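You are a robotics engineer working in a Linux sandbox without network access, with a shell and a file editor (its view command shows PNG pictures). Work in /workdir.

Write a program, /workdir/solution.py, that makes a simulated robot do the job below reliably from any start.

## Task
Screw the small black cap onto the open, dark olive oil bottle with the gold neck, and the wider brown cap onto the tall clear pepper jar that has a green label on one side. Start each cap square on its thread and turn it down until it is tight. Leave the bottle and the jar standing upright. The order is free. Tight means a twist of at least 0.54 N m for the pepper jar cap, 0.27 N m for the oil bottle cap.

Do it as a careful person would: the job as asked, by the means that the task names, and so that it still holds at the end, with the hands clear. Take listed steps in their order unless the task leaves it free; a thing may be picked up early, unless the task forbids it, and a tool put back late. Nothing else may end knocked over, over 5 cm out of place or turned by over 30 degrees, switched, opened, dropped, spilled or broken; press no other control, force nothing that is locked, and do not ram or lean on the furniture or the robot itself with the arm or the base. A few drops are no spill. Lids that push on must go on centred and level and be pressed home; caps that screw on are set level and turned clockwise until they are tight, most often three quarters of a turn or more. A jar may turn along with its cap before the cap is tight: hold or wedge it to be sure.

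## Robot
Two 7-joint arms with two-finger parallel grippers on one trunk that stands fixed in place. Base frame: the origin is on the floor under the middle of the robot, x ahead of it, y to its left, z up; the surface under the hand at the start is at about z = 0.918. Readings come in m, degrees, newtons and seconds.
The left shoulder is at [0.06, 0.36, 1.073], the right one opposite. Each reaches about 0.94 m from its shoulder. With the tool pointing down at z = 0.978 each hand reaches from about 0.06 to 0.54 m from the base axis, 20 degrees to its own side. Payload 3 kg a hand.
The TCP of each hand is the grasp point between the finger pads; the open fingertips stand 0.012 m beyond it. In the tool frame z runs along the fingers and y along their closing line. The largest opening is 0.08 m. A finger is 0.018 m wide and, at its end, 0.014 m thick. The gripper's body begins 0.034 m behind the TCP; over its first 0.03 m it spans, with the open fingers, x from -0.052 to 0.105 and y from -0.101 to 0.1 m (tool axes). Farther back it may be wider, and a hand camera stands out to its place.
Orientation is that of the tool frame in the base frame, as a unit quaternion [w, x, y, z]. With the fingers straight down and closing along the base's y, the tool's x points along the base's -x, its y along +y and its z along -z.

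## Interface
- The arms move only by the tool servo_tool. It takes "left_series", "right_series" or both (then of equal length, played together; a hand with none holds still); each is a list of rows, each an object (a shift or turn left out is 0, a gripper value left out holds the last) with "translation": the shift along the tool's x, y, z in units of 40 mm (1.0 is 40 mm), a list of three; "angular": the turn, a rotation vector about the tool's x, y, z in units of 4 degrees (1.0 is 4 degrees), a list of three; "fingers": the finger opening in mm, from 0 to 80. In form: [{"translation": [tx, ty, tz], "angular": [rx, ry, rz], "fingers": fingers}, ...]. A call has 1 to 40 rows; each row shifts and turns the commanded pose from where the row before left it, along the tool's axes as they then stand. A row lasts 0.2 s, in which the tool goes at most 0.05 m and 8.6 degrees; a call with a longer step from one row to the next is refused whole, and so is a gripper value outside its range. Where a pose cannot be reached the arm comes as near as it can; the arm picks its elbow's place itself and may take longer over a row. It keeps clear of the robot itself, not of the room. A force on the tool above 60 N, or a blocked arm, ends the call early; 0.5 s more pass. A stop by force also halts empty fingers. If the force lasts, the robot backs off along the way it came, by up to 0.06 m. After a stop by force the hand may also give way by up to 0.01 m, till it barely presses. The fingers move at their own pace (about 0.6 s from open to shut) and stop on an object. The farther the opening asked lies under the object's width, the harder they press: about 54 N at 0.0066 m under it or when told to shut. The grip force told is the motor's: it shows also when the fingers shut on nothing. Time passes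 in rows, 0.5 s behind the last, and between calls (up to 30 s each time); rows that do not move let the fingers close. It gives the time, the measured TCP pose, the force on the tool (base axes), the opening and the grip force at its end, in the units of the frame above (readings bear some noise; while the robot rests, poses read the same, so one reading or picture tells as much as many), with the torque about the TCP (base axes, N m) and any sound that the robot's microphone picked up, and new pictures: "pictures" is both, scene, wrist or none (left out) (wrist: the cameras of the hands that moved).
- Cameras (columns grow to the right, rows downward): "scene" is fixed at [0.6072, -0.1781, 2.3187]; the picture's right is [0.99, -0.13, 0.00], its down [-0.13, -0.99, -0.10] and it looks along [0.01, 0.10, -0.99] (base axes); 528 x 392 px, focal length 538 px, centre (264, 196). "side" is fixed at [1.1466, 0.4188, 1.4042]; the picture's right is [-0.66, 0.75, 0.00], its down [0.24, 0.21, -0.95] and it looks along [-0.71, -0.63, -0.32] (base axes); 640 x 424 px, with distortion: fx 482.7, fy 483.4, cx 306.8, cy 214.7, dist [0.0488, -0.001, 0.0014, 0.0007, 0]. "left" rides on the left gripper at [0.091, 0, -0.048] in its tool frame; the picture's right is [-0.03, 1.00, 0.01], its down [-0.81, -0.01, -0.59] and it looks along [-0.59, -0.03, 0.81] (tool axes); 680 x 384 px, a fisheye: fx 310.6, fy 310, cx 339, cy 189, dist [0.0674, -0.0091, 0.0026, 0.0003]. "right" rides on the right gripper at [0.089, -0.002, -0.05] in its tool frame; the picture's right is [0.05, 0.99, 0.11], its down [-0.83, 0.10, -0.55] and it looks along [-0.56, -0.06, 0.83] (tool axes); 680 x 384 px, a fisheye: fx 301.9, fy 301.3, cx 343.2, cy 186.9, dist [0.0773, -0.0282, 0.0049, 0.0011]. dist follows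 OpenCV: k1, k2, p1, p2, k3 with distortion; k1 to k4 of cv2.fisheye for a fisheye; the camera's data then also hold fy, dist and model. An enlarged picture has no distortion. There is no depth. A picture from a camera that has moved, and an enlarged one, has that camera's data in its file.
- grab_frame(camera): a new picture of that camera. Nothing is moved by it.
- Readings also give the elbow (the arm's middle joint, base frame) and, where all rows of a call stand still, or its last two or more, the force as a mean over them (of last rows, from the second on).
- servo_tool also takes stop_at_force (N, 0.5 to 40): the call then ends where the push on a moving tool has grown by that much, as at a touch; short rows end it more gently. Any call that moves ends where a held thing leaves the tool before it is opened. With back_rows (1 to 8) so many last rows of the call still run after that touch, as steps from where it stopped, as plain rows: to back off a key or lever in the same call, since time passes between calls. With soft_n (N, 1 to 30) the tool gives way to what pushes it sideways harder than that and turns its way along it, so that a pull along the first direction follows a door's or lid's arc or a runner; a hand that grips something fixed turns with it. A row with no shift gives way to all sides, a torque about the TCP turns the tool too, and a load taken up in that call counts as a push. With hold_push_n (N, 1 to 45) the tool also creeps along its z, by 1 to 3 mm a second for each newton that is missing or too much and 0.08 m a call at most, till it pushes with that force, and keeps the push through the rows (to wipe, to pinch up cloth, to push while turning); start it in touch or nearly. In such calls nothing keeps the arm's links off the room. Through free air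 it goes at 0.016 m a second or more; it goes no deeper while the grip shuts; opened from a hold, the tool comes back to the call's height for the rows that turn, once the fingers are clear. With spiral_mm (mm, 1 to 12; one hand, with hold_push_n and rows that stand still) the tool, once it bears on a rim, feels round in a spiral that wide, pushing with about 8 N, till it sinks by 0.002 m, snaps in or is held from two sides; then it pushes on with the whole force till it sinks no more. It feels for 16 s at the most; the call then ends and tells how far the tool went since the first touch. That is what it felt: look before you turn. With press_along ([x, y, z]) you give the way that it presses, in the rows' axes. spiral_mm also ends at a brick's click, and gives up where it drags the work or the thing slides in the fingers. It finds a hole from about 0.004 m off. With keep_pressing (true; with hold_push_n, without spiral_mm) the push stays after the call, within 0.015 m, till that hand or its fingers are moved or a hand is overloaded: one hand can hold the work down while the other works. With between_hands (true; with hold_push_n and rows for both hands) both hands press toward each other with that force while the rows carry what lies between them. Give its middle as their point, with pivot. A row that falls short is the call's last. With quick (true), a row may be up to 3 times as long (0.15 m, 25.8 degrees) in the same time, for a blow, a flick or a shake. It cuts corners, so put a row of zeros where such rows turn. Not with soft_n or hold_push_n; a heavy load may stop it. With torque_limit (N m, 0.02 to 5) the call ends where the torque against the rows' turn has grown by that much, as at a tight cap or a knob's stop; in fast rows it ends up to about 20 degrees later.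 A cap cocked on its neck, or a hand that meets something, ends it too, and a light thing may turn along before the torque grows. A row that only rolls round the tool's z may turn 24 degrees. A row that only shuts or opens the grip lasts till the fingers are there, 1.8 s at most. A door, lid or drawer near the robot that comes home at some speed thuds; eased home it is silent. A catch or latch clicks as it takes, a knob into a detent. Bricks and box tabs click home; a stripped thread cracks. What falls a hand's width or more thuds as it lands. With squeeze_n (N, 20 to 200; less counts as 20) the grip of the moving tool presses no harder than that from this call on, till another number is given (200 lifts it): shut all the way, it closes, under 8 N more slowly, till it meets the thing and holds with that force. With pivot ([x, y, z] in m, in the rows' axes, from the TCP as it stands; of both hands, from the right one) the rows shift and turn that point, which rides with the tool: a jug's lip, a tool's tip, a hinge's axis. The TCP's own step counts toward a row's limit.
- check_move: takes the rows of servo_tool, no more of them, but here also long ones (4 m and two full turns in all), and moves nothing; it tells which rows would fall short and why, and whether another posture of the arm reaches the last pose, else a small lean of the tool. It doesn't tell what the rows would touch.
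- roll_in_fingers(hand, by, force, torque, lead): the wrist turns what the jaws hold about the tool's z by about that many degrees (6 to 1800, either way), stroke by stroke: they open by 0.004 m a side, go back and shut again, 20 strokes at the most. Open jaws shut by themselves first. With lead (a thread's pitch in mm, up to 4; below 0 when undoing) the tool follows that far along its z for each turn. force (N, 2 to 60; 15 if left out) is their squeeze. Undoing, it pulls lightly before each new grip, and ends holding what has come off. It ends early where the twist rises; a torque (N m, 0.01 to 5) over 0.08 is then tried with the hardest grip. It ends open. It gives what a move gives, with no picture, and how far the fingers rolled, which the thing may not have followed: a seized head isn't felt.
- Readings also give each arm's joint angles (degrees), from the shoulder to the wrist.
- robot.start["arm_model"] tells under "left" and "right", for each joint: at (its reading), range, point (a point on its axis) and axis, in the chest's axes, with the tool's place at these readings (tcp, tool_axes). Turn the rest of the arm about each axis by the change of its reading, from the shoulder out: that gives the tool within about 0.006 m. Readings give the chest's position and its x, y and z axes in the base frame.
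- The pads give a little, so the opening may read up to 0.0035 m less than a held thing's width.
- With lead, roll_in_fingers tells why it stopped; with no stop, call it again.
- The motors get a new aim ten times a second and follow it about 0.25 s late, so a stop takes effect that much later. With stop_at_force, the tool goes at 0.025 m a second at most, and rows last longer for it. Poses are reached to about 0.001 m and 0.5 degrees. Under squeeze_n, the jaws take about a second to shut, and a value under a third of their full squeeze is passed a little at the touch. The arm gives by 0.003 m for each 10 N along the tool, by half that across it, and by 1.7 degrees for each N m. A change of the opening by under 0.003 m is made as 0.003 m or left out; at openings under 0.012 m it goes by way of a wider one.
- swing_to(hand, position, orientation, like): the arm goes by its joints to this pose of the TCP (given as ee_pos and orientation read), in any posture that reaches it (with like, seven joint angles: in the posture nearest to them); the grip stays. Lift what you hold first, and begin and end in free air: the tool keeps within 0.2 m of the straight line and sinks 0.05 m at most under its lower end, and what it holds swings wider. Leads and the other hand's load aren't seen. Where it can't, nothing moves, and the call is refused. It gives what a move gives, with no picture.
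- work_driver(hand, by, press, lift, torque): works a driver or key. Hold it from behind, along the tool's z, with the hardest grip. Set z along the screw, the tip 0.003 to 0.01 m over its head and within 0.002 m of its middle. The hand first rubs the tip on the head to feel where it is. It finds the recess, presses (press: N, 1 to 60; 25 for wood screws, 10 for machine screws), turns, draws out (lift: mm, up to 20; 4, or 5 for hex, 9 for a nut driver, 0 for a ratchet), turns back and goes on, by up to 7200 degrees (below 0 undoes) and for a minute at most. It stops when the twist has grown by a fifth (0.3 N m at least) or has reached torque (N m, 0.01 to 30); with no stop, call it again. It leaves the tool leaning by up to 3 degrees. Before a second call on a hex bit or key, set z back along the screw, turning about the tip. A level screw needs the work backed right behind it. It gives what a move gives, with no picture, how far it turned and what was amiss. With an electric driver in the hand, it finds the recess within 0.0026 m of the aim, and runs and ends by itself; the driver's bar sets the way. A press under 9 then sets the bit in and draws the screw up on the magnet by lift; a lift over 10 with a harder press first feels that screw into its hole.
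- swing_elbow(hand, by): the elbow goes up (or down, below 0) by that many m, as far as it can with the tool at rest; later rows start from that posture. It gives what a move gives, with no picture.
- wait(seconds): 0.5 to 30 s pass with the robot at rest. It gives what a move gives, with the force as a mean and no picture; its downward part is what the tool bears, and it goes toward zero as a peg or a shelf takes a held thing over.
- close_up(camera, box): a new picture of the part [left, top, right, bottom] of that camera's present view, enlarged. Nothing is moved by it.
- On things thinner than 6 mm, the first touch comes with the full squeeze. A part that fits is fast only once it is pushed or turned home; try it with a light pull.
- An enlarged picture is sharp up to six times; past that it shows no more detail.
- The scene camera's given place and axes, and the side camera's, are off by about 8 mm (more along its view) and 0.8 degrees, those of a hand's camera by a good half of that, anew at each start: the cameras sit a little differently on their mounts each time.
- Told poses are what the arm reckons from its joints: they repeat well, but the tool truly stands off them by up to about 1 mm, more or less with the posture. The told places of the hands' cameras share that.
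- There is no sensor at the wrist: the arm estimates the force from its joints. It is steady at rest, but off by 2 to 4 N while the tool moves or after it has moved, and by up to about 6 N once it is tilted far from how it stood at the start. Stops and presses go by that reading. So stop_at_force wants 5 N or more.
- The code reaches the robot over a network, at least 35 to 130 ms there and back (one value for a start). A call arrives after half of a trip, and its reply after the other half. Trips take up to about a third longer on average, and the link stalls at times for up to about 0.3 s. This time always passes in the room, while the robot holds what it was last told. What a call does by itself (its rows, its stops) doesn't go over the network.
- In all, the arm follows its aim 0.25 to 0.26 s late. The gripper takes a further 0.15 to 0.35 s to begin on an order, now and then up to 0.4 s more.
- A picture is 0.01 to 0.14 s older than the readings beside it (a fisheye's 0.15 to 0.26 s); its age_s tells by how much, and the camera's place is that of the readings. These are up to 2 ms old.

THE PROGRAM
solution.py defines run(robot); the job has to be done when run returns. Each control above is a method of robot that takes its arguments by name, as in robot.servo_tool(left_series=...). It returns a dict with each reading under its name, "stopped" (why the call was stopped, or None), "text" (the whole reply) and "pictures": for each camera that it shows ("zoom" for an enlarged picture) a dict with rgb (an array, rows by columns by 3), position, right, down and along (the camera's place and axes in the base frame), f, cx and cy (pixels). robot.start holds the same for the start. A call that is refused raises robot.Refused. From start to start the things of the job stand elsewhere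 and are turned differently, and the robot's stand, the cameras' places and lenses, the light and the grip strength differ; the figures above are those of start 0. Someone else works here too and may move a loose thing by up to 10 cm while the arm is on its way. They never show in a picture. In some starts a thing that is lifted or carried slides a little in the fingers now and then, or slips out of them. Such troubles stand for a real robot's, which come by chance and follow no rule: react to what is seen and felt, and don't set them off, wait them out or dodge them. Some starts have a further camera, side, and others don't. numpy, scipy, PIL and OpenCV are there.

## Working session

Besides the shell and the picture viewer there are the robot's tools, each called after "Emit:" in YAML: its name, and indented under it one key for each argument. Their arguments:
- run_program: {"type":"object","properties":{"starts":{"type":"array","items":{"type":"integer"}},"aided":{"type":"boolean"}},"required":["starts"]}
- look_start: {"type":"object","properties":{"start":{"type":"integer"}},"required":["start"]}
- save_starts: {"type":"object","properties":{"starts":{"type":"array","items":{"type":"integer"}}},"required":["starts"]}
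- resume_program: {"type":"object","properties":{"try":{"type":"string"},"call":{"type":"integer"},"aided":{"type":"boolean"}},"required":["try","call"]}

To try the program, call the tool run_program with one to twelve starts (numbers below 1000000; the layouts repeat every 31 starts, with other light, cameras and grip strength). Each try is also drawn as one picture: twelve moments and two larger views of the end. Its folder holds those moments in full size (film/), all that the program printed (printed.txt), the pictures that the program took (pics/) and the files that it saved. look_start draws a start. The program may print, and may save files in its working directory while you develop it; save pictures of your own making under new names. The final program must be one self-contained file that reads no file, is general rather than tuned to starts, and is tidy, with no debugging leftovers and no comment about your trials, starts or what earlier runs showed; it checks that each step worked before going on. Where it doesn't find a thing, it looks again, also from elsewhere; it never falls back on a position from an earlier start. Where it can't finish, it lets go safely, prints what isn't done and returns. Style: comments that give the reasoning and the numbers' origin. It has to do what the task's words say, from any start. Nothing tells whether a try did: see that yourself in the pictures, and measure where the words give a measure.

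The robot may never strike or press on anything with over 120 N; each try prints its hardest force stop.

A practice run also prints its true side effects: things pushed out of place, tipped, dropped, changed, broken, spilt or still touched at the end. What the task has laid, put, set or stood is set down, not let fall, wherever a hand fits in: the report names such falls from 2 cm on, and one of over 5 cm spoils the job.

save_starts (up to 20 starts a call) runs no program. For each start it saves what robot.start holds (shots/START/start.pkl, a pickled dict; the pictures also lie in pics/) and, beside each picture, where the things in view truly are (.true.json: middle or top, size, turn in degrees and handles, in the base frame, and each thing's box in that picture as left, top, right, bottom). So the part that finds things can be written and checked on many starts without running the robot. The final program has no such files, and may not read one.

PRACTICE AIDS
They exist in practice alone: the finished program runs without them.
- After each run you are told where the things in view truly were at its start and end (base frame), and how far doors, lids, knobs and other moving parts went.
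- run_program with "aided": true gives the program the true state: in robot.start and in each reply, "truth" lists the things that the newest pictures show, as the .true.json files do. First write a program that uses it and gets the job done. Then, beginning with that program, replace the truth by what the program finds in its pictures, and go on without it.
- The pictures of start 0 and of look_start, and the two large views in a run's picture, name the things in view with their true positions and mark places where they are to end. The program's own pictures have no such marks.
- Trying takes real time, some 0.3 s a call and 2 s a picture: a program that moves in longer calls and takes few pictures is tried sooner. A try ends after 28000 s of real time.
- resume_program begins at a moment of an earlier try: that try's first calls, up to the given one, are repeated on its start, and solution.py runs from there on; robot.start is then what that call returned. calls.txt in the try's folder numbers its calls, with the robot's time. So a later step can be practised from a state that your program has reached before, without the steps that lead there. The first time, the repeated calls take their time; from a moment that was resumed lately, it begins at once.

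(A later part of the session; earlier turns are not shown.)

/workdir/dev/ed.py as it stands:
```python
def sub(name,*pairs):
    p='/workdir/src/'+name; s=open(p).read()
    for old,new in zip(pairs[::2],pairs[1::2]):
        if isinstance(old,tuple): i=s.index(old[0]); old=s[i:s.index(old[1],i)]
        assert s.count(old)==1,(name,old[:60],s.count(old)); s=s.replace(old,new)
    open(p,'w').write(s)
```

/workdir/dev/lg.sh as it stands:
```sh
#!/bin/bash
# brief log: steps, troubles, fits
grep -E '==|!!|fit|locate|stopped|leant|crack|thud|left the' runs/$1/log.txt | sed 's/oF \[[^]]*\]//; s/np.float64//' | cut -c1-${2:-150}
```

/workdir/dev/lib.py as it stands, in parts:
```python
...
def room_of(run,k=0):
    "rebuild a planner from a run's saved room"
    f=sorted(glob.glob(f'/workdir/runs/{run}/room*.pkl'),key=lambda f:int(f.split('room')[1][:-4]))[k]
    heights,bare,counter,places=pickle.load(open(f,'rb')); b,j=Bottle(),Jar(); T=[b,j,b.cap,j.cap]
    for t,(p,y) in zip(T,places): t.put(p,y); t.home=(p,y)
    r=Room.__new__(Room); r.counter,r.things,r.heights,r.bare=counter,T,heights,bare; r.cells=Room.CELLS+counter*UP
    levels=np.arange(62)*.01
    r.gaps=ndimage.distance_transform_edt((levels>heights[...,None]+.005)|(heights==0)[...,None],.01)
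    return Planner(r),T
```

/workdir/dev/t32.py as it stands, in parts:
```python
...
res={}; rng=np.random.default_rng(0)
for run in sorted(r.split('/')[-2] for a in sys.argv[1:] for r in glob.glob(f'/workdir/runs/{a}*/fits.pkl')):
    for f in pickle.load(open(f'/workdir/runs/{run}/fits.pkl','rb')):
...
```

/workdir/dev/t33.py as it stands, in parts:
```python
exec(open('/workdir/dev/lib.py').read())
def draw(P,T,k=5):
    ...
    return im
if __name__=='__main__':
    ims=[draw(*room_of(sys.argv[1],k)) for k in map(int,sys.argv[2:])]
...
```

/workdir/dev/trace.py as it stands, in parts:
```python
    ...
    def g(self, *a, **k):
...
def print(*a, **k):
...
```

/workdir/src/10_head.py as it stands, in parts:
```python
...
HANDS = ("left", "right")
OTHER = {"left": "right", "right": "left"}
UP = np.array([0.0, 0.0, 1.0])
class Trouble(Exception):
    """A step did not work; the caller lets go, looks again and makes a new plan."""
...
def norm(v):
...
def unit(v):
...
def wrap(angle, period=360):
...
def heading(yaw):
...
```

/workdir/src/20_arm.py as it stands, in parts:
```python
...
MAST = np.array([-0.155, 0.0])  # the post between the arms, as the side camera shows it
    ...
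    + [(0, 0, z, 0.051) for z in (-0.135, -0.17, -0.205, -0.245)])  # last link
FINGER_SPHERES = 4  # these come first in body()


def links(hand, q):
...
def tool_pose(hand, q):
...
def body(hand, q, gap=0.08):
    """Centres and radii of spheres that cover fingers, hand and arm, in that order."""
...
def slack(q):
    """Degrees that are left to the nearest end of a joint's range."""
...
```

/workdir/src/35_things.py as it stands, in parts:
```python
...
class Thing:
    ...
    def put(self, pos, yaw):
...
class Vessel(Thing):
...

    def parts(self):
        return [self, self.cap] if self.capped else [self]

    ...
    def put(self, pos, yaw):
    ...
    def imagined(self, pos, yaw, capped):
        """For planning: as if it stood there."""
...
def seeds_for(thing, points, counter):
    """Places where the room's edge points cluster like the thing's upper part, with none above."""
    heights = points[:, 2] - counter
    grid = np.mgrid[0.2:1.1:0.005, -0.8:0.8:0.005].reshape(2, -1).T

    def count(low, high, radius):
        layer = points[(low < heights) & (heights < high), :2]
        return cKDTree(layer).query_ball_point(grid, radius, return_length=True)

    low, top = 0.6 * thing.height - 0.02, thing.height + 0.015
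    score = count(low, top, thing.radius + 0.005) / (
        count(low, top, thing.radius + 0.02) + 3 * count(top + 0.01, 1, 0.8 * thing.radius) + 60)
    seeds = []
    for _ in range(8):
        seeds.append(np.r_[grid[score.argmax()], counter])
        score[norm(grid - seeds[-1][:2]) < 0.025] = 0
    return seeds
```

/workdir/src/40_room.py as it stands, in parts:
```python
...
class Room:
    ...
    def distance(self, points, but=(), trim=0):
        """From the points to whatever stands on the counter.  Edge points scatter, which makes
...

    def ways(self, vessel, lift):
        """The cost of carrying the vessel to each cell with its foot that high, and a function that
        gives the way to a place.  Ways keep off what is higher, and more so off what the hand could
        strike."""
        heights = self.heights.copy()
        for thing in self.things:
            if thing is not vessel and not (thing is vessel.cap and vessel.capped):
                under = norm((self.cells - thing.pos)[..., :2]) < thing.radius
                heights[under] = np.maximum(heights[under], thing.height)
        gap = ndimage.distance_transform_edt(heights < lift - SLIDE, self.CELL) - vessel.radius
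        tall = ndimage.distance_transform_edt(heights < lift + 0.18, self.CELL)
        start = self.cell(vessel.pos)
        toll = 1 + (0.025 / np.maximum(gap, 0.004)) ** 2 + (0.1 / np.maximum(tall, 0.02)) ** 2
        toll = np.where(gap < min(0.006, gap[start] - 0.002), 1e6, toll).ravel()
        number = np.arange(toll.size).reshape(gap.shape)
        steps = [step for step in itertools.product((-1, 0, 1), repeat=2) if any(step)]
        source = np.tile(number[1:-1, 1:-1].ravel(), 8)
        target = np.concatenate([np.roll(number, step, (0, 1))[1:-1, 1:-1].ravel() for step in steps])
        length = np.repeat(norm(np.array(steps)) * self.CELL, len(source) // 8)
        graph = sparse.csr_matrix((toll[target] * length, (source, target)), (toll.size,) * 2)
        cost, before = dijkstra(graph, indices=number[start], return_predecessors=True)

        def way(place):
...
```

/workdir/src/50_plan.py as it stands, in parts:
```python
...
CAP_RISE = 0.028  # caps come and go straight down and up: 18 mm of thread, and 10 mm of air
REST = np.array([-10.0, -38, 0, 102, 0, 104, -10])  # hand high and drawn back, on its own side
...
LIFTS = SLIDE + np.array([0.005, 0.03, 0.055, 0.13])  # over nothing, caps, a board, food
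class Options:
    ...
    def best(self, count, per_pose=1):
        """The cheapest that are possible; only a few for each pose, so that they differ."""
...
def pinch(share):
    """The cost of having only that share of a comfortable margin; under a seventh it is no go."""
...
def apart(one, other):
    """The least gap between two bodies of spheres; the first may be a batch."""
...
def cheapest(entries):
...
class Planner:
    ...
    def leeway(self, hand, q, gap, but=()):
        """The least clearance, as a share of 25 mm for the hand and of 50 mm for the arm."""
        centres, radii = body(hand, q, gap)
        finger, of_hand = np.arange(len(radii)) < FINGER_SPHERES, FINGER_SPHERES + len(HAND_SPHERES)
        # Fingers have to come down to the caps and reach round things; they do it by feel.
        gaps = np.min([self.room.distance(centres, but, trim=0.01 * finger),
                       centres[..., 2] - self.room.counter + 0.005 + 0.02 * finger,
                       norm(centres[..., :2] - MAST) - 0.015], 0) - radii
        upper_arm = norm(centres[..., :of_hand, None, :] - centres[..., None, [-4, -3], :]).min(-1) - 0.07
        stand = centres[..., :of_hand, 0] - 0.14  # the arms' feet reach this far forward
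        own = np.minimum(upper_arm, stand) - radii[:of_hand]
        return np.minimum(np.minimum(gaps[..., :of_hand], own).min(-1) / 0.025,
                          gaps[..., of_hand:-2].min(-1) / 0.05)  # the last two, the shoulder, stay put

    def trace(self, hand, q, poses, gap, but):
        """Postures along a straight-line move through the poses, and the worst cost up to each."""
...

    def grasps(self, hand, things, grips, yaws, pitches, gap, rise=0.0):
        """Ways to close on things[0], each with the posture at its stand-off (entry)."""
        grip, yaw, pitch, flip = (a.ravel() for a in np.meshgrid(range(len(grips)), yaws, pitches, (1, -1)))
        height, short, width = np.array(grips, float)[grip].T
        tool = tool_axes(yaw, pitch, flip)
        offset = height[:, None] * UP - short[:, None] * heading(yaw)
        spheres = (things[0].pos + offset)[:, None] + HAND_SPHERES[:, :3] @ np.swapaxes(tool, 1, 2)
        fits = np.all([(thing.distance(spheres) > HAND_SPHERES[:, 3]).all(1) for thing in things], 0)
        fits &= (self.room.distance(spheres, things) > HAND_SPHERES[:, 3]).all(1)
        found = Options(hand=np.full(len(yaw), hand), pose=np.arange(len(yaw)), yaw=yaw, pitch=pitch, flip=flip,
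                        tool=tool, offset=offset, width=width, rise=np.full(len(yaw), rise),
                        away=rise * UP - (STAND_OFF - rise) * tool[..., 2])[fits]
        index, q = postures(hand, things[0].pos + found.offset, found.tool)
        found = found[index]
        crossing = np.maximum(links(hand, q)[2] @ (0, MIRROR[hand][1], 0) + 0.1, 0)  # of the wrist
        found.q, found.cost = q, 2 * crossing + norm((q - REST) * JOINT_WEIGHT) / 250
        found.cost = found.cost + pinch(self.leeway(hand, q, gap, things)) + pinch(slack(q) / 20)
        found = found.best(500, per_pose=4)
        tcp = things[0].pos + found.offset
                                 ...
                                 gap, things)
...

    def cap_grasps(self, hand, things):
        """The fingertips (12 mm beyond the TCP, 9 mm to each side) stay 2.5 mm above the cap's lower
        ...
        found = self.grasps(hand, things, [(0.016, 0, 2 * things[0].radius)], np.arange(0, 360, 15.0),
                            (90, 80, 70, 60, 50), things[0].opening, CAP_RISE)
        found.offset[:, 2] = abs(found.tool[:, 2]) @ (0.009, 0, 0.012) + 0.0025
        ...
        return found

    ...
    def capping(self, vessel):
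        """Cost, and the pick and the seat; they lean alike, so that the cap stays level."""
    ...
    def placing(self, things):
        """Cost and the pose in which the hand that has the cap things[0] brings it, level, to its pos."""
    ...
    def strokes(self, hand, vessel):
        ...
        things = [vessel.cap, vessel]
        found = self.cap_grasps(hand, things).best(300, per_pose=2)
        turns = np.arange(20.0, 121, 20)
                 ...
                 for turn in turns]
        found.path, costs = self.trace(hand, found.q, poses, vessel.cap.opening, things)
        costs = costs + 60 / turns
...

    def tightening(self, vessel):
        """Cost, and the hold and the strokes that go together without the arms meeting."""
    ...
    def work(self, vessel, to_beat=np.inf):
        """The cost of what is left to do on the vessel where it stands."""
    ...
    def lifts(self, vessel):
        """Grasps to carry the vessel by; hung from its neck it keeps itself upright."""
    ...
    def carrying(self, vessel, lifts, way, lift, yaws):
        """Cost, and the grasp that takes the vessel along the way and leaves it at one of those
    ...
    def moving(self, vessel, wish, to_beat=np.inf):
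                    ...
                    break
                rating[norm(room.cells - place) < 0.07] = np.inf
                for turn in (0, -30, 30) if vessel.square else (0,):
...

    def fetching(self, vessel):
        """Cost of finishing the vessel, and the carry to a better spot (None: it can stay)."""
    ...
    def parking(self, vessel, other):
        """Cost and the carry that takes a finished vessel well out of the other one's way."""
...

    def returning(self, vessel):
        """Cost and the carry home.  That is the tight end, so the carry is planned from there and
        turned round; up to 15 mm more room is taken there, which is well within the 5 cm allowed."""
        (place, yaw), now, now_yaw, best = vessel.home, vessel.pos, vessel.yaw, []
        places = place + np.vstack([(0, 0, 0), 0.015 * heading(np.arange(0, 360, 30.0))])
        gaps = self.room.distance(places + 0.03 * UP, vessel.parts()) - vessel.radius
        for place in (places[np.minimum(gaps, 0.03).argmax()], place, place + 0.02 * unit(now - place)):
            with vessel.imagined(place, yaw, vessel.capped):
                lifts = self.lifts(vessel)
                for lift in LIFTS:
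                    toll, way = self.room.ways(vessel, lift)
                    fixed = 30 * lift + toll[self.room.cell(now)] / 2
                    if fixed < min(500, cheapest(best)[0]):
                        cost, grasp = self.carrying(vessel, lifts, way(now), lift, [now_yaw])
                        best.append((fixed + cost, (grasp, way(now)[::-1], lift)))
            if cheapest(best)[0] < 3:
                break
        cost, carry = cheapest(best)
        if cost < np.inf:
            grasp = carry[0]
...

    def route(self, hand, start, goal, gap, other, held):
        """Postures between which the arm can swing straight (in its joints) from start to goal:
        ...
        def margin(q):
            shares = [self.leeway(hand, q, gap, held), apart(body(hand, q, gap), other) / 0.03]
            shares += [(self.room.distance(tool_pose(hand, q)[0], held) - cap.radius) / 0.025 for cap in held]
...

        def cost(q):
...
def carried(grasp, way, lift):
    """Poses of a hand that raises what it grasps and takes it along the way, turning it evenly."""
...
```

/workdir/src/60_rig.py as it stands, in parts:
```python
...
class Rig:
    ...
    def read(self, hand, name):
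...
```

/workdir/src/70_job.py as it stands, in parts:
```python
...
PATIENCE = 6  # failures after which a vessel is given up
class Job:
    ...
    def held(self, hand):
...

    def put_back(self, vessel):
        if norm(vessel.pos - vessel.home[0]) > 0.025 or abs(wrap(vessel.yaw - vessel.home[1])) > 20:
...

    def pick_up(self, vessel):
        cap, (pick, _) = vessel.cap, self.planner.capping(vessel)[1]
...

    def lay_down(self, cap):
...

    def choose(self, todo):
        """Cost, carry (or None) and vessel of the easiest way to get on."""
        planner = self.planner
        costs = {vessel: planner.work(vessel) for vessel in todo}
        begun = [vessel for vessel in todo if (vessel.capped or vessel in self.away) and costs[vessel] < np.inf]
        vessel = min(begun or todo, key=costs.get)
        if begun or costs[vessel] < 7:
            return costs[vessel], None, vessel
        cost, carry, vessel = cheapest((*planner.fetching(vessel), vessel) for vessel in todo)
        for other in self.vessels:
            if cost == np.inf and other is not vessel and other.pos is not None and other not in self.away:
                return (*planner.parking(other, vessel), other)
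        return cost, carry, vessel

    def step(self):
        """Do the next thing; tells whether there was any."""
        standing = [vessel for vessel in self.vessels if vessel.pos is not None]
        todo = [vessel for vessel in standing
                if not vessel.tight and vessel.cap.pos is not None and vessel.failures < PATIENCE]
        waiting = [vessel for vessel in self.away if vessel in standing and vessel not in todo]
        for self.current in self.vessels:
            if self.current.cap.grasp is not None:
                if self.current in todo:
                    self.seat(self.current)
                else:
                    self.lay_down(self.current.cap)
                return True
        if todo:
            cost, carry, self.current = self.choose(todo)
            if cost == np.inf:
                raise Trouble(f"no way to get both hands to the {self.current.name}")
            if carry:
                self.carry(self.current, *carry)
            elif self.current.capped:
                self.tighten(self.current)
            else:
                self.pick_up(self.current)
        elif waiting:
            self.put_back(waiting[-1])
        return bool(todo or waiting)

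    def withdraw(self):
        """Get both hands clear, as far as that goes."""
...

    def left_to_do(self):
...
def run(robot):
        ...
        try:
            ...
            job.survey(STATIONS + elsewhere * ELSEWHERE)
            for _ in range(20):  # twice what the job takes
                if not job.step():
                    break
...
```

View /workdir/out/a.png

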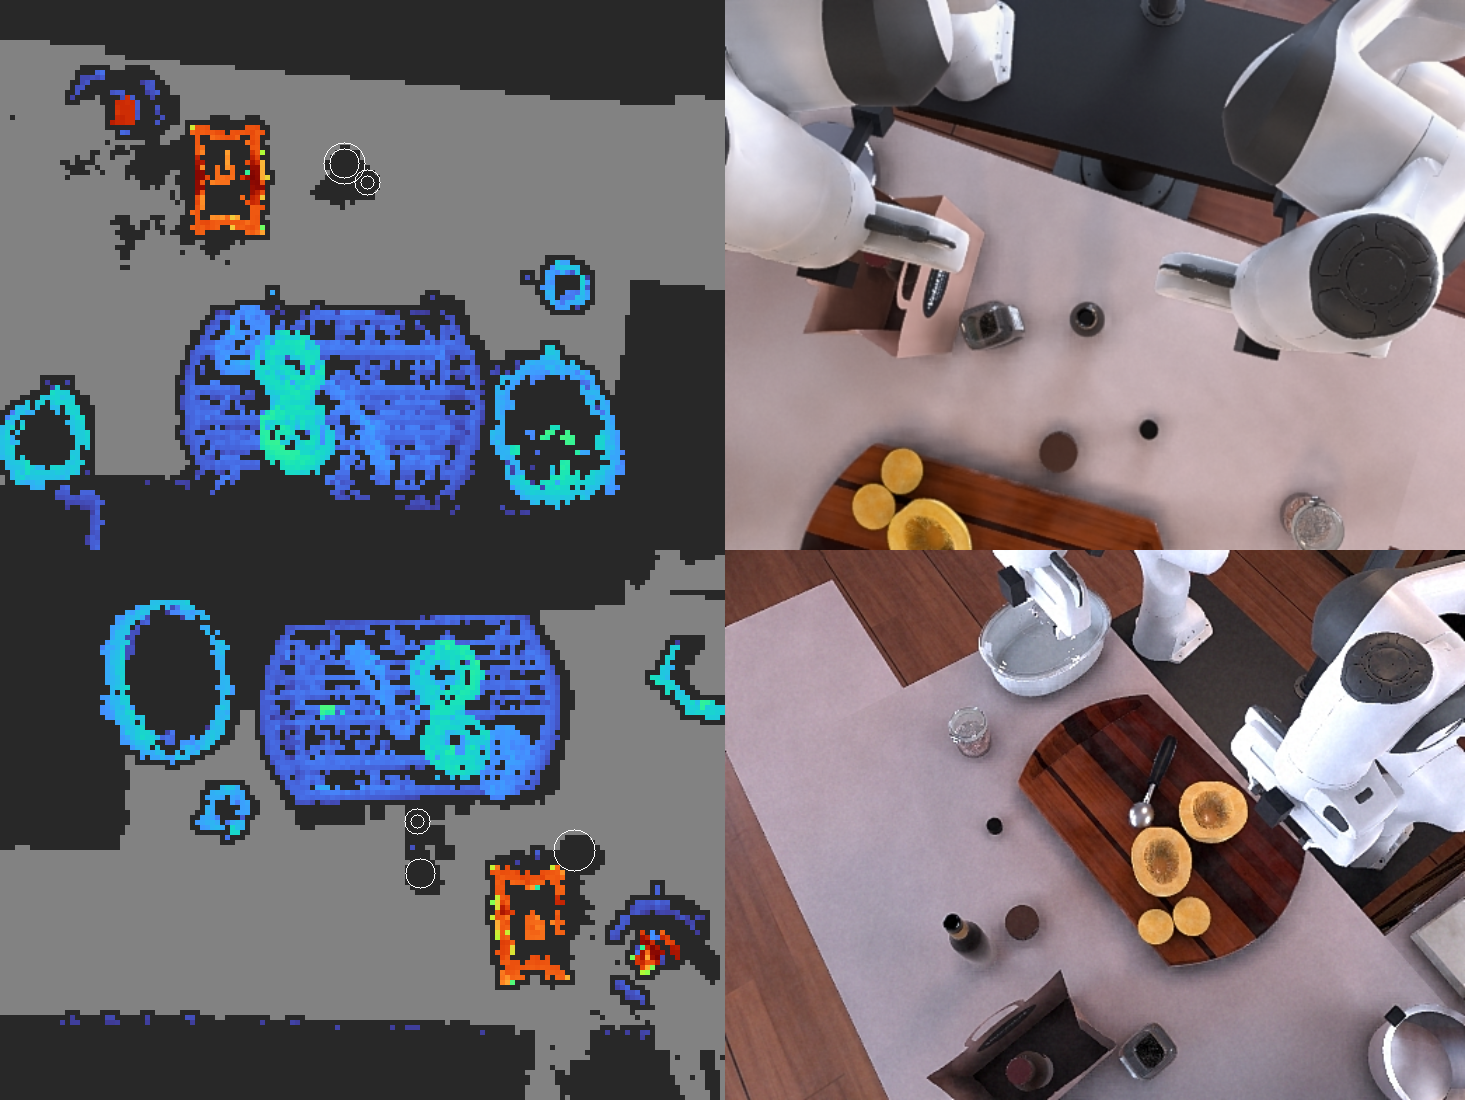

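```bash
cd /workdir && export OMP_NUM_THREADS=1 OPENBLAS_NUM_THREADS=1 && dev/lg.sh 030_start14 | grep -E '==|!!' | head -12; dev/lg.sh 030_start18 | grep -E '==|!!' | grep -v -E 'WITHDRAW|SURVEY'; cat > dev/t29.py <<'E'
exec(open('/workdir/dev/lib.py').read())
P,(b,j,bc,jc)=room_of('030_start14',1); b.capped=b.tight=True; b.put(b.pos,0)
L=P.lifts(j); print({h:(len(g),g.cost[:3],g.yaw[:3],g.pitch[:3]) for h,g in L.items()})
for n in ('work','carrying'):
    def w(self,*a,f=getattr(Planner,n),n=n):
        r=f(self,*a); print(n,a[0].pos[:2] if n=='work' else (a[2][-1],a[3]),np.round(r if n=='work' else r[0],1),end='; '); return r
    setattr(Planner,n,w)
print(P.fetching(j)[0]); b.put(np.array([.882,.143,b.pos[2]]),0); print(P.fetching(j)[0])
E
python dev/t29.py | cut -c1-1500
```

```text
   0 == SURVEY [ 0.52  0.2   1.48 15.   60.  ]
 170 == CARRY oil bottle [l y-15 p45 f1 h0.234 c0.3 ] [0.69   0.13   0.9072] 0.027
 170 == TAKE oil bottle [l y-15 p45 f1 h0.234 c0.3 ] 0.08
 241 == TAKE black cap [l y-30 p80 f-1 h0.016 c0.9 ] 0.054400000000000004
 265 == SEAT oil bottle
 303 == TIGHTEN oil bottle
 303 == TAKE oil bottle [r y105 p5 f1 h0.135 c0.4 ] 0.08
 326 == TAKE black cap [l y135 p90 f-1 h0.015 c0.8 120.0] 0.054400000000000004
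 463 !! TROUBLE no way to get both hands to the pepper jar
 463 == WITHDRAW
 476 == SURVEY [ 0.52  0.2   1.48 15.   60.  ]
 545 !! TROUBLE no way to get both hands to the pepper jar
 149 == CARRY pepper jar [l y-10 p60 f1 h0.187 c0.2 ] [ 0.76   -0.07    0.9162] 0.077
 149 == TAKE pepper jar [l y-10 p60 f1 h0.187 c0.2 ] 0.08
 264 == CARRY pepper jar [l y-10 p45 f1 h0.187 c0.5 ] [0.45   0.48   0.9162] 0.052
 264 == TAKE pepper jar [l y-10 p45 f1 h0.187 c0.5 ] 0.08
 340 == TAKE brown cap [l y-30 p70 f1 h0.017 c2.0 ] 0.08
 362 == SEAT pepper jar
 402 == TIGHTEN pepper jar
 403 == TAKE pepper jar [r y48 p25 f1 h0.130 c2.1 ] 0.08
 412 !! TROUBLE no clear way for the right arm
 481 == TIGHTEN pepper jar
 481 == TAKE pepper jar [r y50 p25 f1 h0.130 c2.3 ] 0.08
 503 !! TROUBLE no clear way for the right arm
 581 == CARRY pepper jar [l y140 p30 f-1 h0.130 c2.2 ] [0.36   0.45   0.9163] 0.027
 581 == TAKE pepper jar [l y140 p30 f-1 h0.130 c2.2 ] 0.08
 636 == TIGHTEN pepper jar
 636 == TAKE pepper jar [l y-100 p15 f-1 h0.130 c0.5 ] 0.08
 653 == TAKE brown cap [r y105 p50 f1 h0.017 c3.6 60.0] 0.08
 780 !! TROUBLE no way to get both hands to the oil bottle
 860 == CARRY oil bottle [l y-15 p45 f1 h0.234 c0.3 ] [ 0.74   -0.13    0.9176] 0.027
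 860 == TAKE oil bottle [l y-15 p45 f1 h0.234 c0.3 ] 0.08
 921 == TAKE black cap [l y-15 p60 f-1 h0.017 c1.7 ] 0.054400000000000004
 941 == SEAT oil bottle
 980 == TIGHTEN oil bottle
 980 == TAKE oil bottle [l y-90 p5 f1 h0.135 c0.5 ] 0.08
 996 == TAKE black cap [r y60 p80 f1 h0.016 c1.1 120.0] 0.054400000000000004
1148 == PUT_BACK oil bottle
1148 == CARRY oil bottle [l y18 p15 f-1 h0.240 c0.4 ] [0.8867 0.154  0.9162] 0.027
1148 == TAKE oil bottle [l y18 p15 f-1 h0.240 c0.4 ] 0.08
1200 == PUT_BACK pepper jar
1200 == CARRY pepper jar [l y-102 p90 f1 h0.192 c0.7 ] [0.7587 0.4956 0.9162] 0.027
1200 == TAKE pepper jar [l y-102 p90 f1 h0.192 c0.7 ] 0.08
{'left': (90, array([0.236 , 0.2613, 0.2618]), array([362.8032, 362.8032, 362.8032]), array([60, 45, 45]))}
work [0.7467 0.4437] inf; work [0.48 0.49] inf; work [0.48 0.49] inf; work [0.48 0.49] inf; work [0.55 0.48] inf; work [0.55 0.48] inf; work [0.55 0.48] inf; work [0.62 0.47] inf; work [0.62 0.47] inf; work [0.62 0.47] inf; work [ 0.75 -0.05] inf; work [ 0.75 -0.05] inf; work [ 0.75 -0.05] inf; work [0.35 0.47] inf; work [0.35 0.47] inf; work [0.35 0.47] inf; work [0.59 0.54] inf; work [0.59 0.54] inf; work [0.59 0.54] inf; work [0.71 0.27] inf; work [0.71 0.27] inf; work [0.71 0.27] inf; work [0.41 0.51] inf; work [0.41 0.51] inf; work [0.41 0.51] inf; work [ 0.73 -0.15] inf; work [ 0.73 -0.15] inf; work [ 0.73 -0.15] inf; work [0.75 0.02] inf; work [0.75 0.02] inf; work [0.75 0.02] inf; inf
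work [0.7467 0.4437] inf; work [0.48 0.49] inf; work [0.48 0.49] inf; work [0.48 0.49] inf; work [0.55 0.48] inf; work [0.55 0.48] inf; work [0.55 0.48] inf; work [0.62 0.47] inf; work [0.62 0.47] inf; work [0.62 0.47] inf; work [0.35 0.47] 9.7; carrying (array([0.35  , 0.47  , 0.9075]), np.float64(0.027)) 0.3; work [0.35 0.47] 9.8; carrying (array([0.35  , 0.47  , 0.9075]), np.float64(0.027)) 0.4; work [0.35 0.47] inf; work [ 0.75 -0.05] 6.3; carrying (array([ 0.75  , -0.05  ,  0.9075]), np.float64(0.027)) 0.1; work [ 0.75 -0.05] 8.5; work [ 0.75 -0.05] 6.8; work [0.59 0.54] inf; work [0.59 0.54] inf; work [0.59 0.54] inf; work [0.71 0.27] 7.7; work [0.71 0.27] inf; work [0.71 0.27] inf; work [0.75 0.02] 5.8; carrying (array([0.75  , 0.02  , 0.9075]), np.float64(0.027)) 0.1; work [0.75 0.02] 8.0; work [0.75 0.02] 9.4; work [ 0.73 -0.15] 4.0; carrying (array([ 0.73  , -0.15  ,  0.9075]), np.float64(0.077)) 0.1; work [ 0.73 -0.15] 4.0; carrying (array([ 0.73  , -0.15  ,  0.9075]), np.float64(0.077)) 0.3; work [ 0.73 -0.15] 4.0; carrying (array([ 0.73  , -0.15  ,  0.9075]), np.float64(0.077)) inf; 11.174854961747801
```

```bash
cd /workdir && export OMP_NUM_THREADS=1 OPENBLAS_NUM_THREADS=1 && cat > dev/t29.py <<'E'
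exec(open('/workdir/dev/lib.py').read())
P,(b,j,bc,jc)=room_of('030_start18',1); j.capped=True; j.put(j.pos,j.yaw)
cost,(hold,turn)=P.tightening(j); print(cost,hold.hand,hold.yaw,hold.pitch,hold.entry.round(),hold.q.round())
for x in np.linspace(REST,hold.entry,12):
    C,r=body('right',x); print(x.round(),tool_pose('right',x)[0],'leeway %.2f other %.3f'%(P.leeway('right',x,.08),apart((C,r),body('left',REST))),(P.room.distance(C)-r).min().round(3))
C,r=body('right',hold.entry); D,s=body('left',REST); g=cdist(C,D)-s-r[:,None]; print(np.unravel_index(g.argmin(),g.shape),g.shape)
P,(b,j,bc,jc)=room_of('030_start18',0)
for dx,dy in ((0,0),(.002,0),(-.002,0),(0,.002),(0,-.002)):
    with j.imagined(np.array([.76+dx,-.07+dy,j.pos[2]]),j.yaw,False):
        o=[]
        for t in (-30,0,30):
            with j.imagined(j.pos,j.yaw+t,True): o.append(round(P.tightening(j)[0],1))
        print(dx,dy,P.capping(j)[0],o)
E
python dev/t29.py; dev/lg.sh 030_start18 | grep -B3 -m2 'CARRY pep' | tail -4
```

```text
4.813539501765492 right 410.12735035404785 25 [-77. -52. 136.  84.  39.  -5.  -0.] [-89. -69. 133.  57.  37.   5.  10.]
[-10. -38.   0. 102.   0. 104. -10.] [ 0.3639 -0.4136  1.431 ] leeway 3.55 other 0.441 0.175
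[-16. -39.  12. 100.   4.  94.  -9.] [ 0.3969 -0.3305  1.4675] leeway 3.52 other 0.408 0.169
[-22. -40.  25.  99.   7.  84.  -8.] [ 0.4236 -0.2352  1.4903] leeway 3.20 other 0.337 0.163
[-28. -42.  37.  97.  11.  74.  -7.] [ 0.4439 -0.1321  1.4951] leeway 2.67 other 0.254 0.157
[-34. -43.  49.  95.  14.  65.  -6.] [ 0.4578 -0.0269  1.4798] leeway 2.23 other 0.183 0.151
[-40. -44.  62.  94.  18.  55.  -6.] [0.4652 0.0747 1.445 ] leeway 1.89 other 0.137 0.146
[-46. -45.  74.  92.  21.  45.  -5.] [0.466  0.1673 1.3938] leeway 1.66 other 0.085 0.141
[-53. -47.  86.  91.  25.  35.  -4.] [0.4601 0.2472 1.331 ] leeway 1.55 other 0.074 0.137
[-59. -48.  99.  89.  29.  25.  -3.] [0.4482 0.312  1.2628] leeway 1.53 other 0.083 0.134
[-65. -49. 111.  87.  32.  15.  -2.] [0.4312 0.3612 1.1952] leeway 1.59 other 0.070 0.077
[-71. -50. 123.  86.  36.   5.  -1.] [0.4112 0.3955 1.1333] leeway 1.61 other 0.022 0.04
[-77. -52. 136.  84.  39.  -5.  -0.] [0.3901 0.4164 1.0811] leeway 1.26 other -0.016 0.032
(np.int64(29), np.int64(40)) (41, 41)
0 0 4.748953478704788 [np.float64(10.6), np.float64(inf), np.float64(inf)]
0.002 0 5.414198920726936 [np.float64(9.4), np.float64(inf), np.float64(inf)]
-0.002 0 4.302147319685729 [np.float64(11.6), np.float64(inf), np.float64(inf)]
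0 0.002 4.599254881716643 [np.float64(11.3), np.float64(inf), np.float64(inf)]
0 -0.002 4.982846153592125 [np.float64(9.4), np.float64(inf), np.float64(inf)]
 186 fit pepper jar 1 [0.7532 0.4828 0.9135] moved [ 0.9 -0.  -0.9] yaw 259.9 share 0.71 ERR [ 1.2 -0.2 -2.5] yaw -0.1 tilt 0
 246   #33 t113 servo l 3 {'stop_at_force': 6} [ 0.7577 -0.069   1.1048] yaw 79.3 F [-2.8, 0.7, 1.0] Tz 0.0  oTz 0.1 gap 0.0419 35.9   stopped in row 
 252 fit pepper jar 1 [ 0.7549 -0.0688  0.9149] moved [-5.1  1.2 -1.3] yaw 259.9 share 0.72 ERR [-0.1 -0.8 -1.1] yaw 0.9 tilt 0
 264 == CARRY pepper jar [l y-10 p45 f1 h0.187 c0.5 ] [0.45   0.48   0.9162] 0.052
```

```bash
cd /workdir && export OMP_NUM_THREADS=1 OPENBLAS_NUM_THREADS=1 && python - <<'E'
exec(open('/workdir/dev/ed.py').read())
sub('50_plan.py','''        """The least clearance, as a share of 25 mm for the hand and of 50 mm for the arm."""
''','''        """The least clearance, as a share of 25 mm for the hand and of 50 mm for the arm.  The other
        arm is taken to be at rest; if its name is in `but`, only its shoulder counts."""
''','''                       norm(centres[..., :2] - MAST) - 0.015], 0) - radii
''','''                       norm(centres[..., :2] - MAST) - 0.015], 0) - radii
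        other = [part[[-2, -1] if OTHER[hand] in but else OUTER_SPHERES] for part in body(OTHER[hand], REST)]
''','''        return np.minimum(np.minimum(gaps[..., :of_hand], own).min(-1) / 0.025,
                          gaps[..., of_hand:-2].min(-1) / 0.05)  # the last two, the shoulder, stay put
''','''        return np.min([np.minimum(gaps[..., :of_hand], own).min(-1) / 0.025, apart((centres, radii), other) / 0.04,
                       gaps[..., of_hand:-2].min(-1) / 0.05], 0)  # the last two, the shoulder, stay put
''','''    def grasps(self, hand, things, grips, yaws, pitches, gap, rise=0.0):''','''    def grasps(self, hand, things, grips, yaws, pitches, gap, rise=0.0, but=()):''',
'''        found.cost = found.cost + pinch(self.leeway(hand, q, gap, things)) + pinch(slack(q) / 20)''','''        found.cost = found.cost + pinch(self.leeway(hand, q, gap, [*things, *but])) + pinch(slack(q) / 20)''',
'''                                 gap, things)
        found.entry''','''                                 gap, [*things, *but])
        found.entry''','''    def cap_grasps(self, hand, things):''','''    def cap_grasps(self, hand, things, but=()):''','''things[0].opening, CAP_RISE)''','''things[0].opening, CAP_RISE, but)''',
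'''self.cap_grasps(hand, things).best(300''','''self.cap_grasps(hand, things, [OTHER[hand]]).best(300''','''poses, vessel.cap.opening, things)''','''poses, vessel.cap.opening, things + [OTHER[hand]])''',
'''shares = [self.leeway(hand, q, gap, held), apart''','''shares = [self.leeway(hand, q, gap, held + [OTHER[hand]]), apart''',
'''            for _ in range(8):
                cell =''','''            for _ in range(20):
                cell =''','''rating[norm(room.cells - place) < 0.07] = np.inf''','''rating[norm(room.cells - place) < 0.045] = np.inf''',
('    def returning','        cost, carry = cheapest(best)\n'),'''    def returning(self, vessel):
        """Cost and the carry home.  That is the tight end, so the carry is planned from there and
        turned round.  Where room is short there, it takes some of the 5 cm and 30 degrees allowed."""
        (home, yaw), now, now_yaw, best = vessel.home, vessel.pos, vessel.yaw, []
        for off, turn in ((0.015, 0), (0.03, 0), (0.03, -15), (0.03, 15)):
            places = home + off * np.vstack([(0, 0, 0), unit(now - home), heading(np.arange(0, 360, 30.0))])
            gaps = self.room.distance(places + 0.015 * UP, vessel.parts(), trim=0.01) - vessel.radius
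            for number in dict.fromkeys((np.minimum(gaps, 0.04).argmax(), 0, 1)):
                if gaps[number] < 0.003 or cheapest(best)[0] < 3 + 200 * (off - 0.015):
                    continue
                with vessel.imagined(places[number], yaw + turn, vessel.capped):
                    lifts = self.lifts(vessel)
                    for lift in LIFTS:
                        toll, way = self.room.ways(vessel, lift, now)
                        fixed = 30 * lift + toll[self.room.cell(now)] / 2
                        if fixed < min(500, cheapest(best)[0]):
                            cost, grasp = self.carrying(vessel, lifts, way(now), lift, [now_yaw])
                            best.append((fixed + cost, (grasp, way(now)[::-1], lift)))
''')
sub('20_arm.py','''FINGER_SPHERES = 4  # these come first in body()
''','''FINGER_SPHERES = 4  # these come first in body()
OUTER_SPHERES = np.r_[0, 2, 11, 15, 18, 22:41]  # those of body() that another arm would meet first
''')
sub('40_room.py','''    def ways(self, vessel, lift):''','''    def ways(self, vessel, lift, *ends):''','''        strike."""''','''        strike; only next to the start and to `ends` may they be as tight as it is there."""''',
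'''        toll = np.where(gap < min(0.006, gap[start] - 0.002), 1e6, toll).ravel()
''','''        least = np.min([np.minimum(gap[self.cell(end)] - 0.004 + norm(self.cells - end) / 5, 0.006)
                        for end in (vessel.pos, *ends)], 0)
        toll = np.where(gap < least, 1e6, toll).ravel()
''')
sub('70_job.py',('    def choose(self','    def withdraw'),'''    def choose(self, todo):
        """Cost, carry (or None) and vessel of the easiest way to get on."""
        costs = {vessel: self.planner.work(vessel) for vessel in todo}
        begun = [vessel for vessel in todo if (vessel.capped or vessel in self.away) and costs[vessel] < np.inf]
        vessel = min(begun or todo, key=costs.get)
        if begun or costs[vessel] < 7:
            return costs[vessel], None, vessel
        return cheapest((*self.planner.fetching(vessel), vessel) for vessel in todo)

    def make_room(self, vessel, other):
        """Carry the other vessel to where it does not keep the hands from this one."""
        cost, carry = self.planner.parking(other, vessel)
        if cost < np.inf:
            with other.imagined(carry[1][-1], other.yaw + carry[0].turn, other.capped):
                cost = (self.planner.returning if vessel.tight else self.planner.fetching)(vessel)[0]
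        if cost == np.inf:
            raise Trouble(f"the hands find no way to deal with the {vessel.name}")
        self.carry(other, *carry)

    def step(self):
        """Do the next thing; tells whether there was any."""
        standing = [vessel for vessel in self.vessels if vessel.pos is not None]
        self.away = [vessel for vessel in self.away if vessel not in standing or not vessel.at_home()]
        todo = [vessel for vessel in standing
                if not vessel.tight and vessel.cap.pos is not None and vessel.failures < PATIENCE]
        waiting = [vessel for vessel in self.away if vessel in standing and vessel not in todo]
        for self.current in self.vessels:
            if self.current.cap.grasp is not None:
                if self.current in todo:
                    self.seat(self.current)
                else:
                    self.lay_down(self.current.cap)
                return True
        if not todo and not waiting:
            return False
        cost, carry, vessel = self.choose(todo) if todo else (np.inf, None, waiting[0])
        for done in reversed(waiting):  # it goes home as soon as it is no more of a hindrance there
            with done.imagined(*done.home, done.capped):
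                harmless = not todo or self.choose(todo)[0] < cost + 1
            way_home = self.planner.returning(done) if harmless else (np.inf, None)
            if way_home[0] < np.inf:
                (cost, carry), vessel = way_home, done
                break
        self.current = vessel
        if cost == np.inf:
            self.make_room(vessel, standing[standing.index(vessel) - 1])
        elif carry:
            self.carry(vessel, *carry)
        elif vessel.capped:
            self.tighten(vessel)
        else:
            self.pick_up(vessel)
        return True

''',('    def put_back','    def pick_up'),'')
sub('35_things.py','''    def parts(self):
''','''    def at_home(self):
        """Within the task's 5 cm and 30 degrees, less what the measuring may be off by."""
        return norm(self.pos - self.home[0]) < 0.04 and abs(wrap(self.yaw - self.home[1])) < 22

    def parts(self):
''')
E
cat > dev/sim.py <<'E'
# offline: play the planner's decisions on saved rooms
exec(open('/workdir/dev/lib.py').read())
class Sim(Job):
    def __init__(s,P,T):
        s.planner=P; s.vessels=T[:2]; s.caps=T[2:]; s.away=[]; s.log=[]; s.q={h:REST for h in HANDS}
    def go(s,h,q,gap=.08):
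        h=str(h)
        if abs(s.q[h]-q).max()>1: s.planner.route(h,s.q[h],q,gap,body(OTHER[h],s.q[OTHER[h]]),s.held(h))
        s.q[h]=q
    def carry(s,v,g,way,lift):
        s.go(OTHER[g.hand],REST); s.go(g.hand,g.entry)
        if v not in s.away: s.away.append(v)
        poses=carried(g,way,lift); e,T=poses[-1][0]-lift*UP,poses[-1][1]
        p,c=s.planner.trace(str(g.hand),g.entry[None],[(v.pos+g.offset+k*g.away,g.tool) for k in (.5,0)]+poses+[(e-k*T[:,2],T) for k in (0,.03,.08)],.08,v.parts())
        s.q[str(g.hand)]=p[0,-1]; v.put(way[-1]+np.r_[rng.normal(0,.0015,2),0],v.yaw+g.turn+rng.normal(0,.5)); s.log.append('%s>(%.2f %.2f) l%.0f c%.1f'%(v.name[0],*way[-1][:2],lift*100,c.max())+'H'*int(v.at_home()))
    def pick_up(s,v):
        c,(pick,_)=s.planner.capping(v); s.go(OTHER[pick.hand],REST); s.go(pick.hand,pick.entry,v.cap.opening); v.cap.grasp=pick; s.log.append('cap%s %.1f'%(v.name[0],c))
    def seat(s,v):
        with v.imagined(v.pos,v.yaw,True): c,g=s.planner.placing([v.cap,v])
        s.go(g.hand,g.entry,2*v.cap.radius); v.cap.grasp=None; v.capped=True; v.put(v.pos+np.r_[rng.normal(0,.001,2),0],v.yaw)
    def tighten(s,v):
        c,(hold,turn)=s.planner.tightening(v); s.go(turn.hand,REST); s.go(hold.hand,hold.entry); s.q[str(hold.hand)]=hold.q; s.go(turn.hand,turn.entry,v.cap.opening); s.q[str(hold.hand)]=hold.entry
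        v.tight=True; v.put(v.pos,v.yaw); s.log.append('tight%s %.1f'%(v.name[0],c)); s.go(turn.hand,REST)
def play(run,seed=0):
    global rng
    rng=np.random.default_rng(seed); P,T=room_of(run); t0=time.time(); note=''
    if seed:
        t=T[rng.integers(4)]
        for _ in range(100):
            p=t.pos+heading(rng.uniform(0,360))*rng.uniform(.04,.1)
            if P.room.distance(p[None]+.01*UP,[t])[0]>t.radius+.015 and P.room.bare[P.room.cell(p)]>t.radius: t.put(p,t.yaw); t.home=p,t.yaw; note='%s@(%.2f %.2f)'%(t.name,*p[:2]); break
    J=Sim(P,T)
    try:
        for _ in range(20):
            if not J.step(): break
        for h in sorted(HANDS,key=lambda h:-tool_pose(h,J.q[h])[0][2]): J.go(h,REST)
    except Trouble as e: J.log.append('!! %s'%e)
    print(run,seed,note,'%.0fs'%(time.time()-t0),'FAIL' if J.left_to_do() else '','; '.join(J.log),flush=True); return J
if __name__=='__main__':
    for run in sorted(r.split('/')[-1] for a in sys.argv[2:] for r in glob.glob(f'/workdir/runs/{a}')):
        if glob.glob(f'/workdir/runs/{run}/room*'):
            for seed in eval(sys.argv[1]): play(run,seed)
E
(python dev/sim.py '[0]' '024*' '025*' > out/s1.txt 2>&1 &) ; python dev/sim.py '[0]' '030*'; sleep 45; cat out/s1.txt
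```

```text
030_start11 0  4s  capo 2.0; tighto 2.6; capp 2.0; tightp 3.4
030_start14 0  75s  o>(0.69 0.13) l3 c0.0; capo 1.5; tighto 1.2; o>(0.90 0.14) l3 c0.0H; p>(0.80 -0.09) l3 c0.0; capp 4.3; tightp 4.7; p>(0.73 0.45) l3 c0.0H
030_start16 0  75s FAIL capo 0.8; tighto 3.6; p>(0.38 0.14) l5 c2.3; capp 0.8; tightp 2.1; !! the hands find no way to deal with the pepper jar
030_start18 0  37s FAIL p>(0.33 0.44) l3 c0.1; capp 2.8; tightp 5.1; !! the hands find no way to deal with the oil bottle
030_start20 0  71s  capo 0.7; tighto 1.1; p>(0.45 0.18) l8 c3.5; capp 2.1; tightp 2.2; p>(0.55 -0.11) l5 cinfH
030_start22 0  40s  capp 0.6; tightp 3.8; o>(0.68 0.16) l15 c0.0; capo 2.4; tighto 1.3; o>(0.68 0.39) l15 c0.0H
030_start25 0  52s  capo 1.5; tighto 3.3; p>(0.70 0.04) l15 c0.5; capp 1.1; tightp 2.3; p>(0.65 0.42) l15 c0.2H
030_start3 0  11s  capo 0.8; tighto 2.8; p>(0.47 0.11) l3 c0.0; capp 0.9; tightp 2.1; p>(0.50 -0.04) l3 c0.0H
024_start0 0  33s  capo 0.8; tighto 2.1; p>(0.47 0.06) l3 c0.0; capp 1.4; tightp 1.9; p>(0.79 -0.12) l3 c0.0H
024_start2 0  6s  capo 0.7; tighto 1.1; capp 1.1; tightp 2.3
024_start6 0  11s  capo 0.7; tighto 1.0; capp 2.5; tightp 6.7
024_start9 0  4s  capo 1.3; tighto 1.0; capp 2.8; tightp 3.6
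025_start1 0  7s  capo 0.6; tighto 1.3; capp 2.9; tightp 6.1
025_start10 0  71s  p>(0.51 0.21) l3 c0.0; capp 2.0; tightp 2.0; p>(0.83 0.23) l3 c0.0H; o>(0.62 0.14) l3 c1.9; capo 0.5; tighto 1.1; o>(0.91 0.12) l3 c2.5H
025_start12 0  5s  capp 0.7; tightp 5.9; o>(0.69 0.12) l3 c0.1; capo 1.6; tighto 1.3; o>(0.85 0.20) l3 c0.1H
025_start13 0  5s  capo 2.9; tighto 1.0; capp 1.7; tightp 2.3
025_start15 0  6s  capo 1.7; tighto 1.2; capp 3.7; tightp 2.7
025_start3 0  11s  capo 0.8; tighto 2.8; p>(0.47 0.10) l3 c0.0; capp 1.3; tightp 2.2; p>(0.52 -0.04) l3 c0.0H
025_start4 0  117s  o>(0.67 -0.23) l3 c0.6; capo 2.0; tighto 1.7; o>(0.96 0.20) l3 c0.5H; p>(0.74 0.04) l3 c0.4; capp 1.4; tightp 2.5; p>(0.72 0.36) l3 c0.1H
025_start5 0  6s  capo 0.7; tighto 1.0; capp 0.8; tightp 3.5
025_start7 0  103s  o>(0.68 0.25) l3 c0.0; capo 0.6; tighto 2.3; o>(0.94 0.23) l3 cinfH; p>(0.68 0.27) l3 c0.0; capp 2.7; tightp 2.9; p>(0.64 0.60) l3 c0.0H
```

```bash
cd /workdir && export OMP_NUM_THREADS=1 OPENBLAS_NUM_THREADS=1 && tail -2 out/s1.txt; python dev/t33.py 030_start16 0; cp out/a.png out/b.png; python dev/t33.py 030_start18 0; python -c "
import cv2,numpy as np
cv2.imwrite('out/a.png',np.vstack([cv2.imread('out/b.png'),cv2.imread('out/a.png')]))"; cat > dev/t29.py <<'E'
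exec(open('/workdir/dev/lib.py').read())
P,(b,j,bc,jc)=room_of('030_start16'); b.capped=b.tight=True; b.put(b.pos,0)
c,(g,way,lift)=P.fetching(j); print(c,g.hand,g.yaw,g.pitch,g.flip,g.offset,g.cost,g.turn,lift)
j.capped=j.tight=True; j.put(way[-1],j.yaw+g.turn)
for n in ('lifts','carrying'):
    def w(self,*a,f=getattr(Planner,n),n=n):
        r=f(self,*a); print(n,(a[0].pos[:2],{h:(len(g),g.cost[0].round(1),g.yaw[0].round(),g.pitch[0],g.offset[0,2]) for h,g in r.items()}) if n=='lifts' else (a[3],r[0])); return r
    setattr(Planner,n,w)
print(P.returning(j)[0])
E
python dev/t29.py | sed 's/np\.[a-z0-9]*//g' | head -24
```

```text
025_start5 0  6s  capo 0.7; tighto 1.0; capp 0.8; tightp 3.5
025_start7 0  103s  o>(0.68 0.25) l3 c0.0; capo 0.6; tighto 2.3; o>(0.94 0.23) l3 cinfH; p>(0.68 0.27) l3 c0.0; capp 2.7; tightp 2.9; p>(0.64 0.60) l3 c0.0H
13.346644160486246 left 216.48996862257536 30 1 [0.0121 0.0089 0.13  ] 2.700113299212596 0.0 0.052
inf
```

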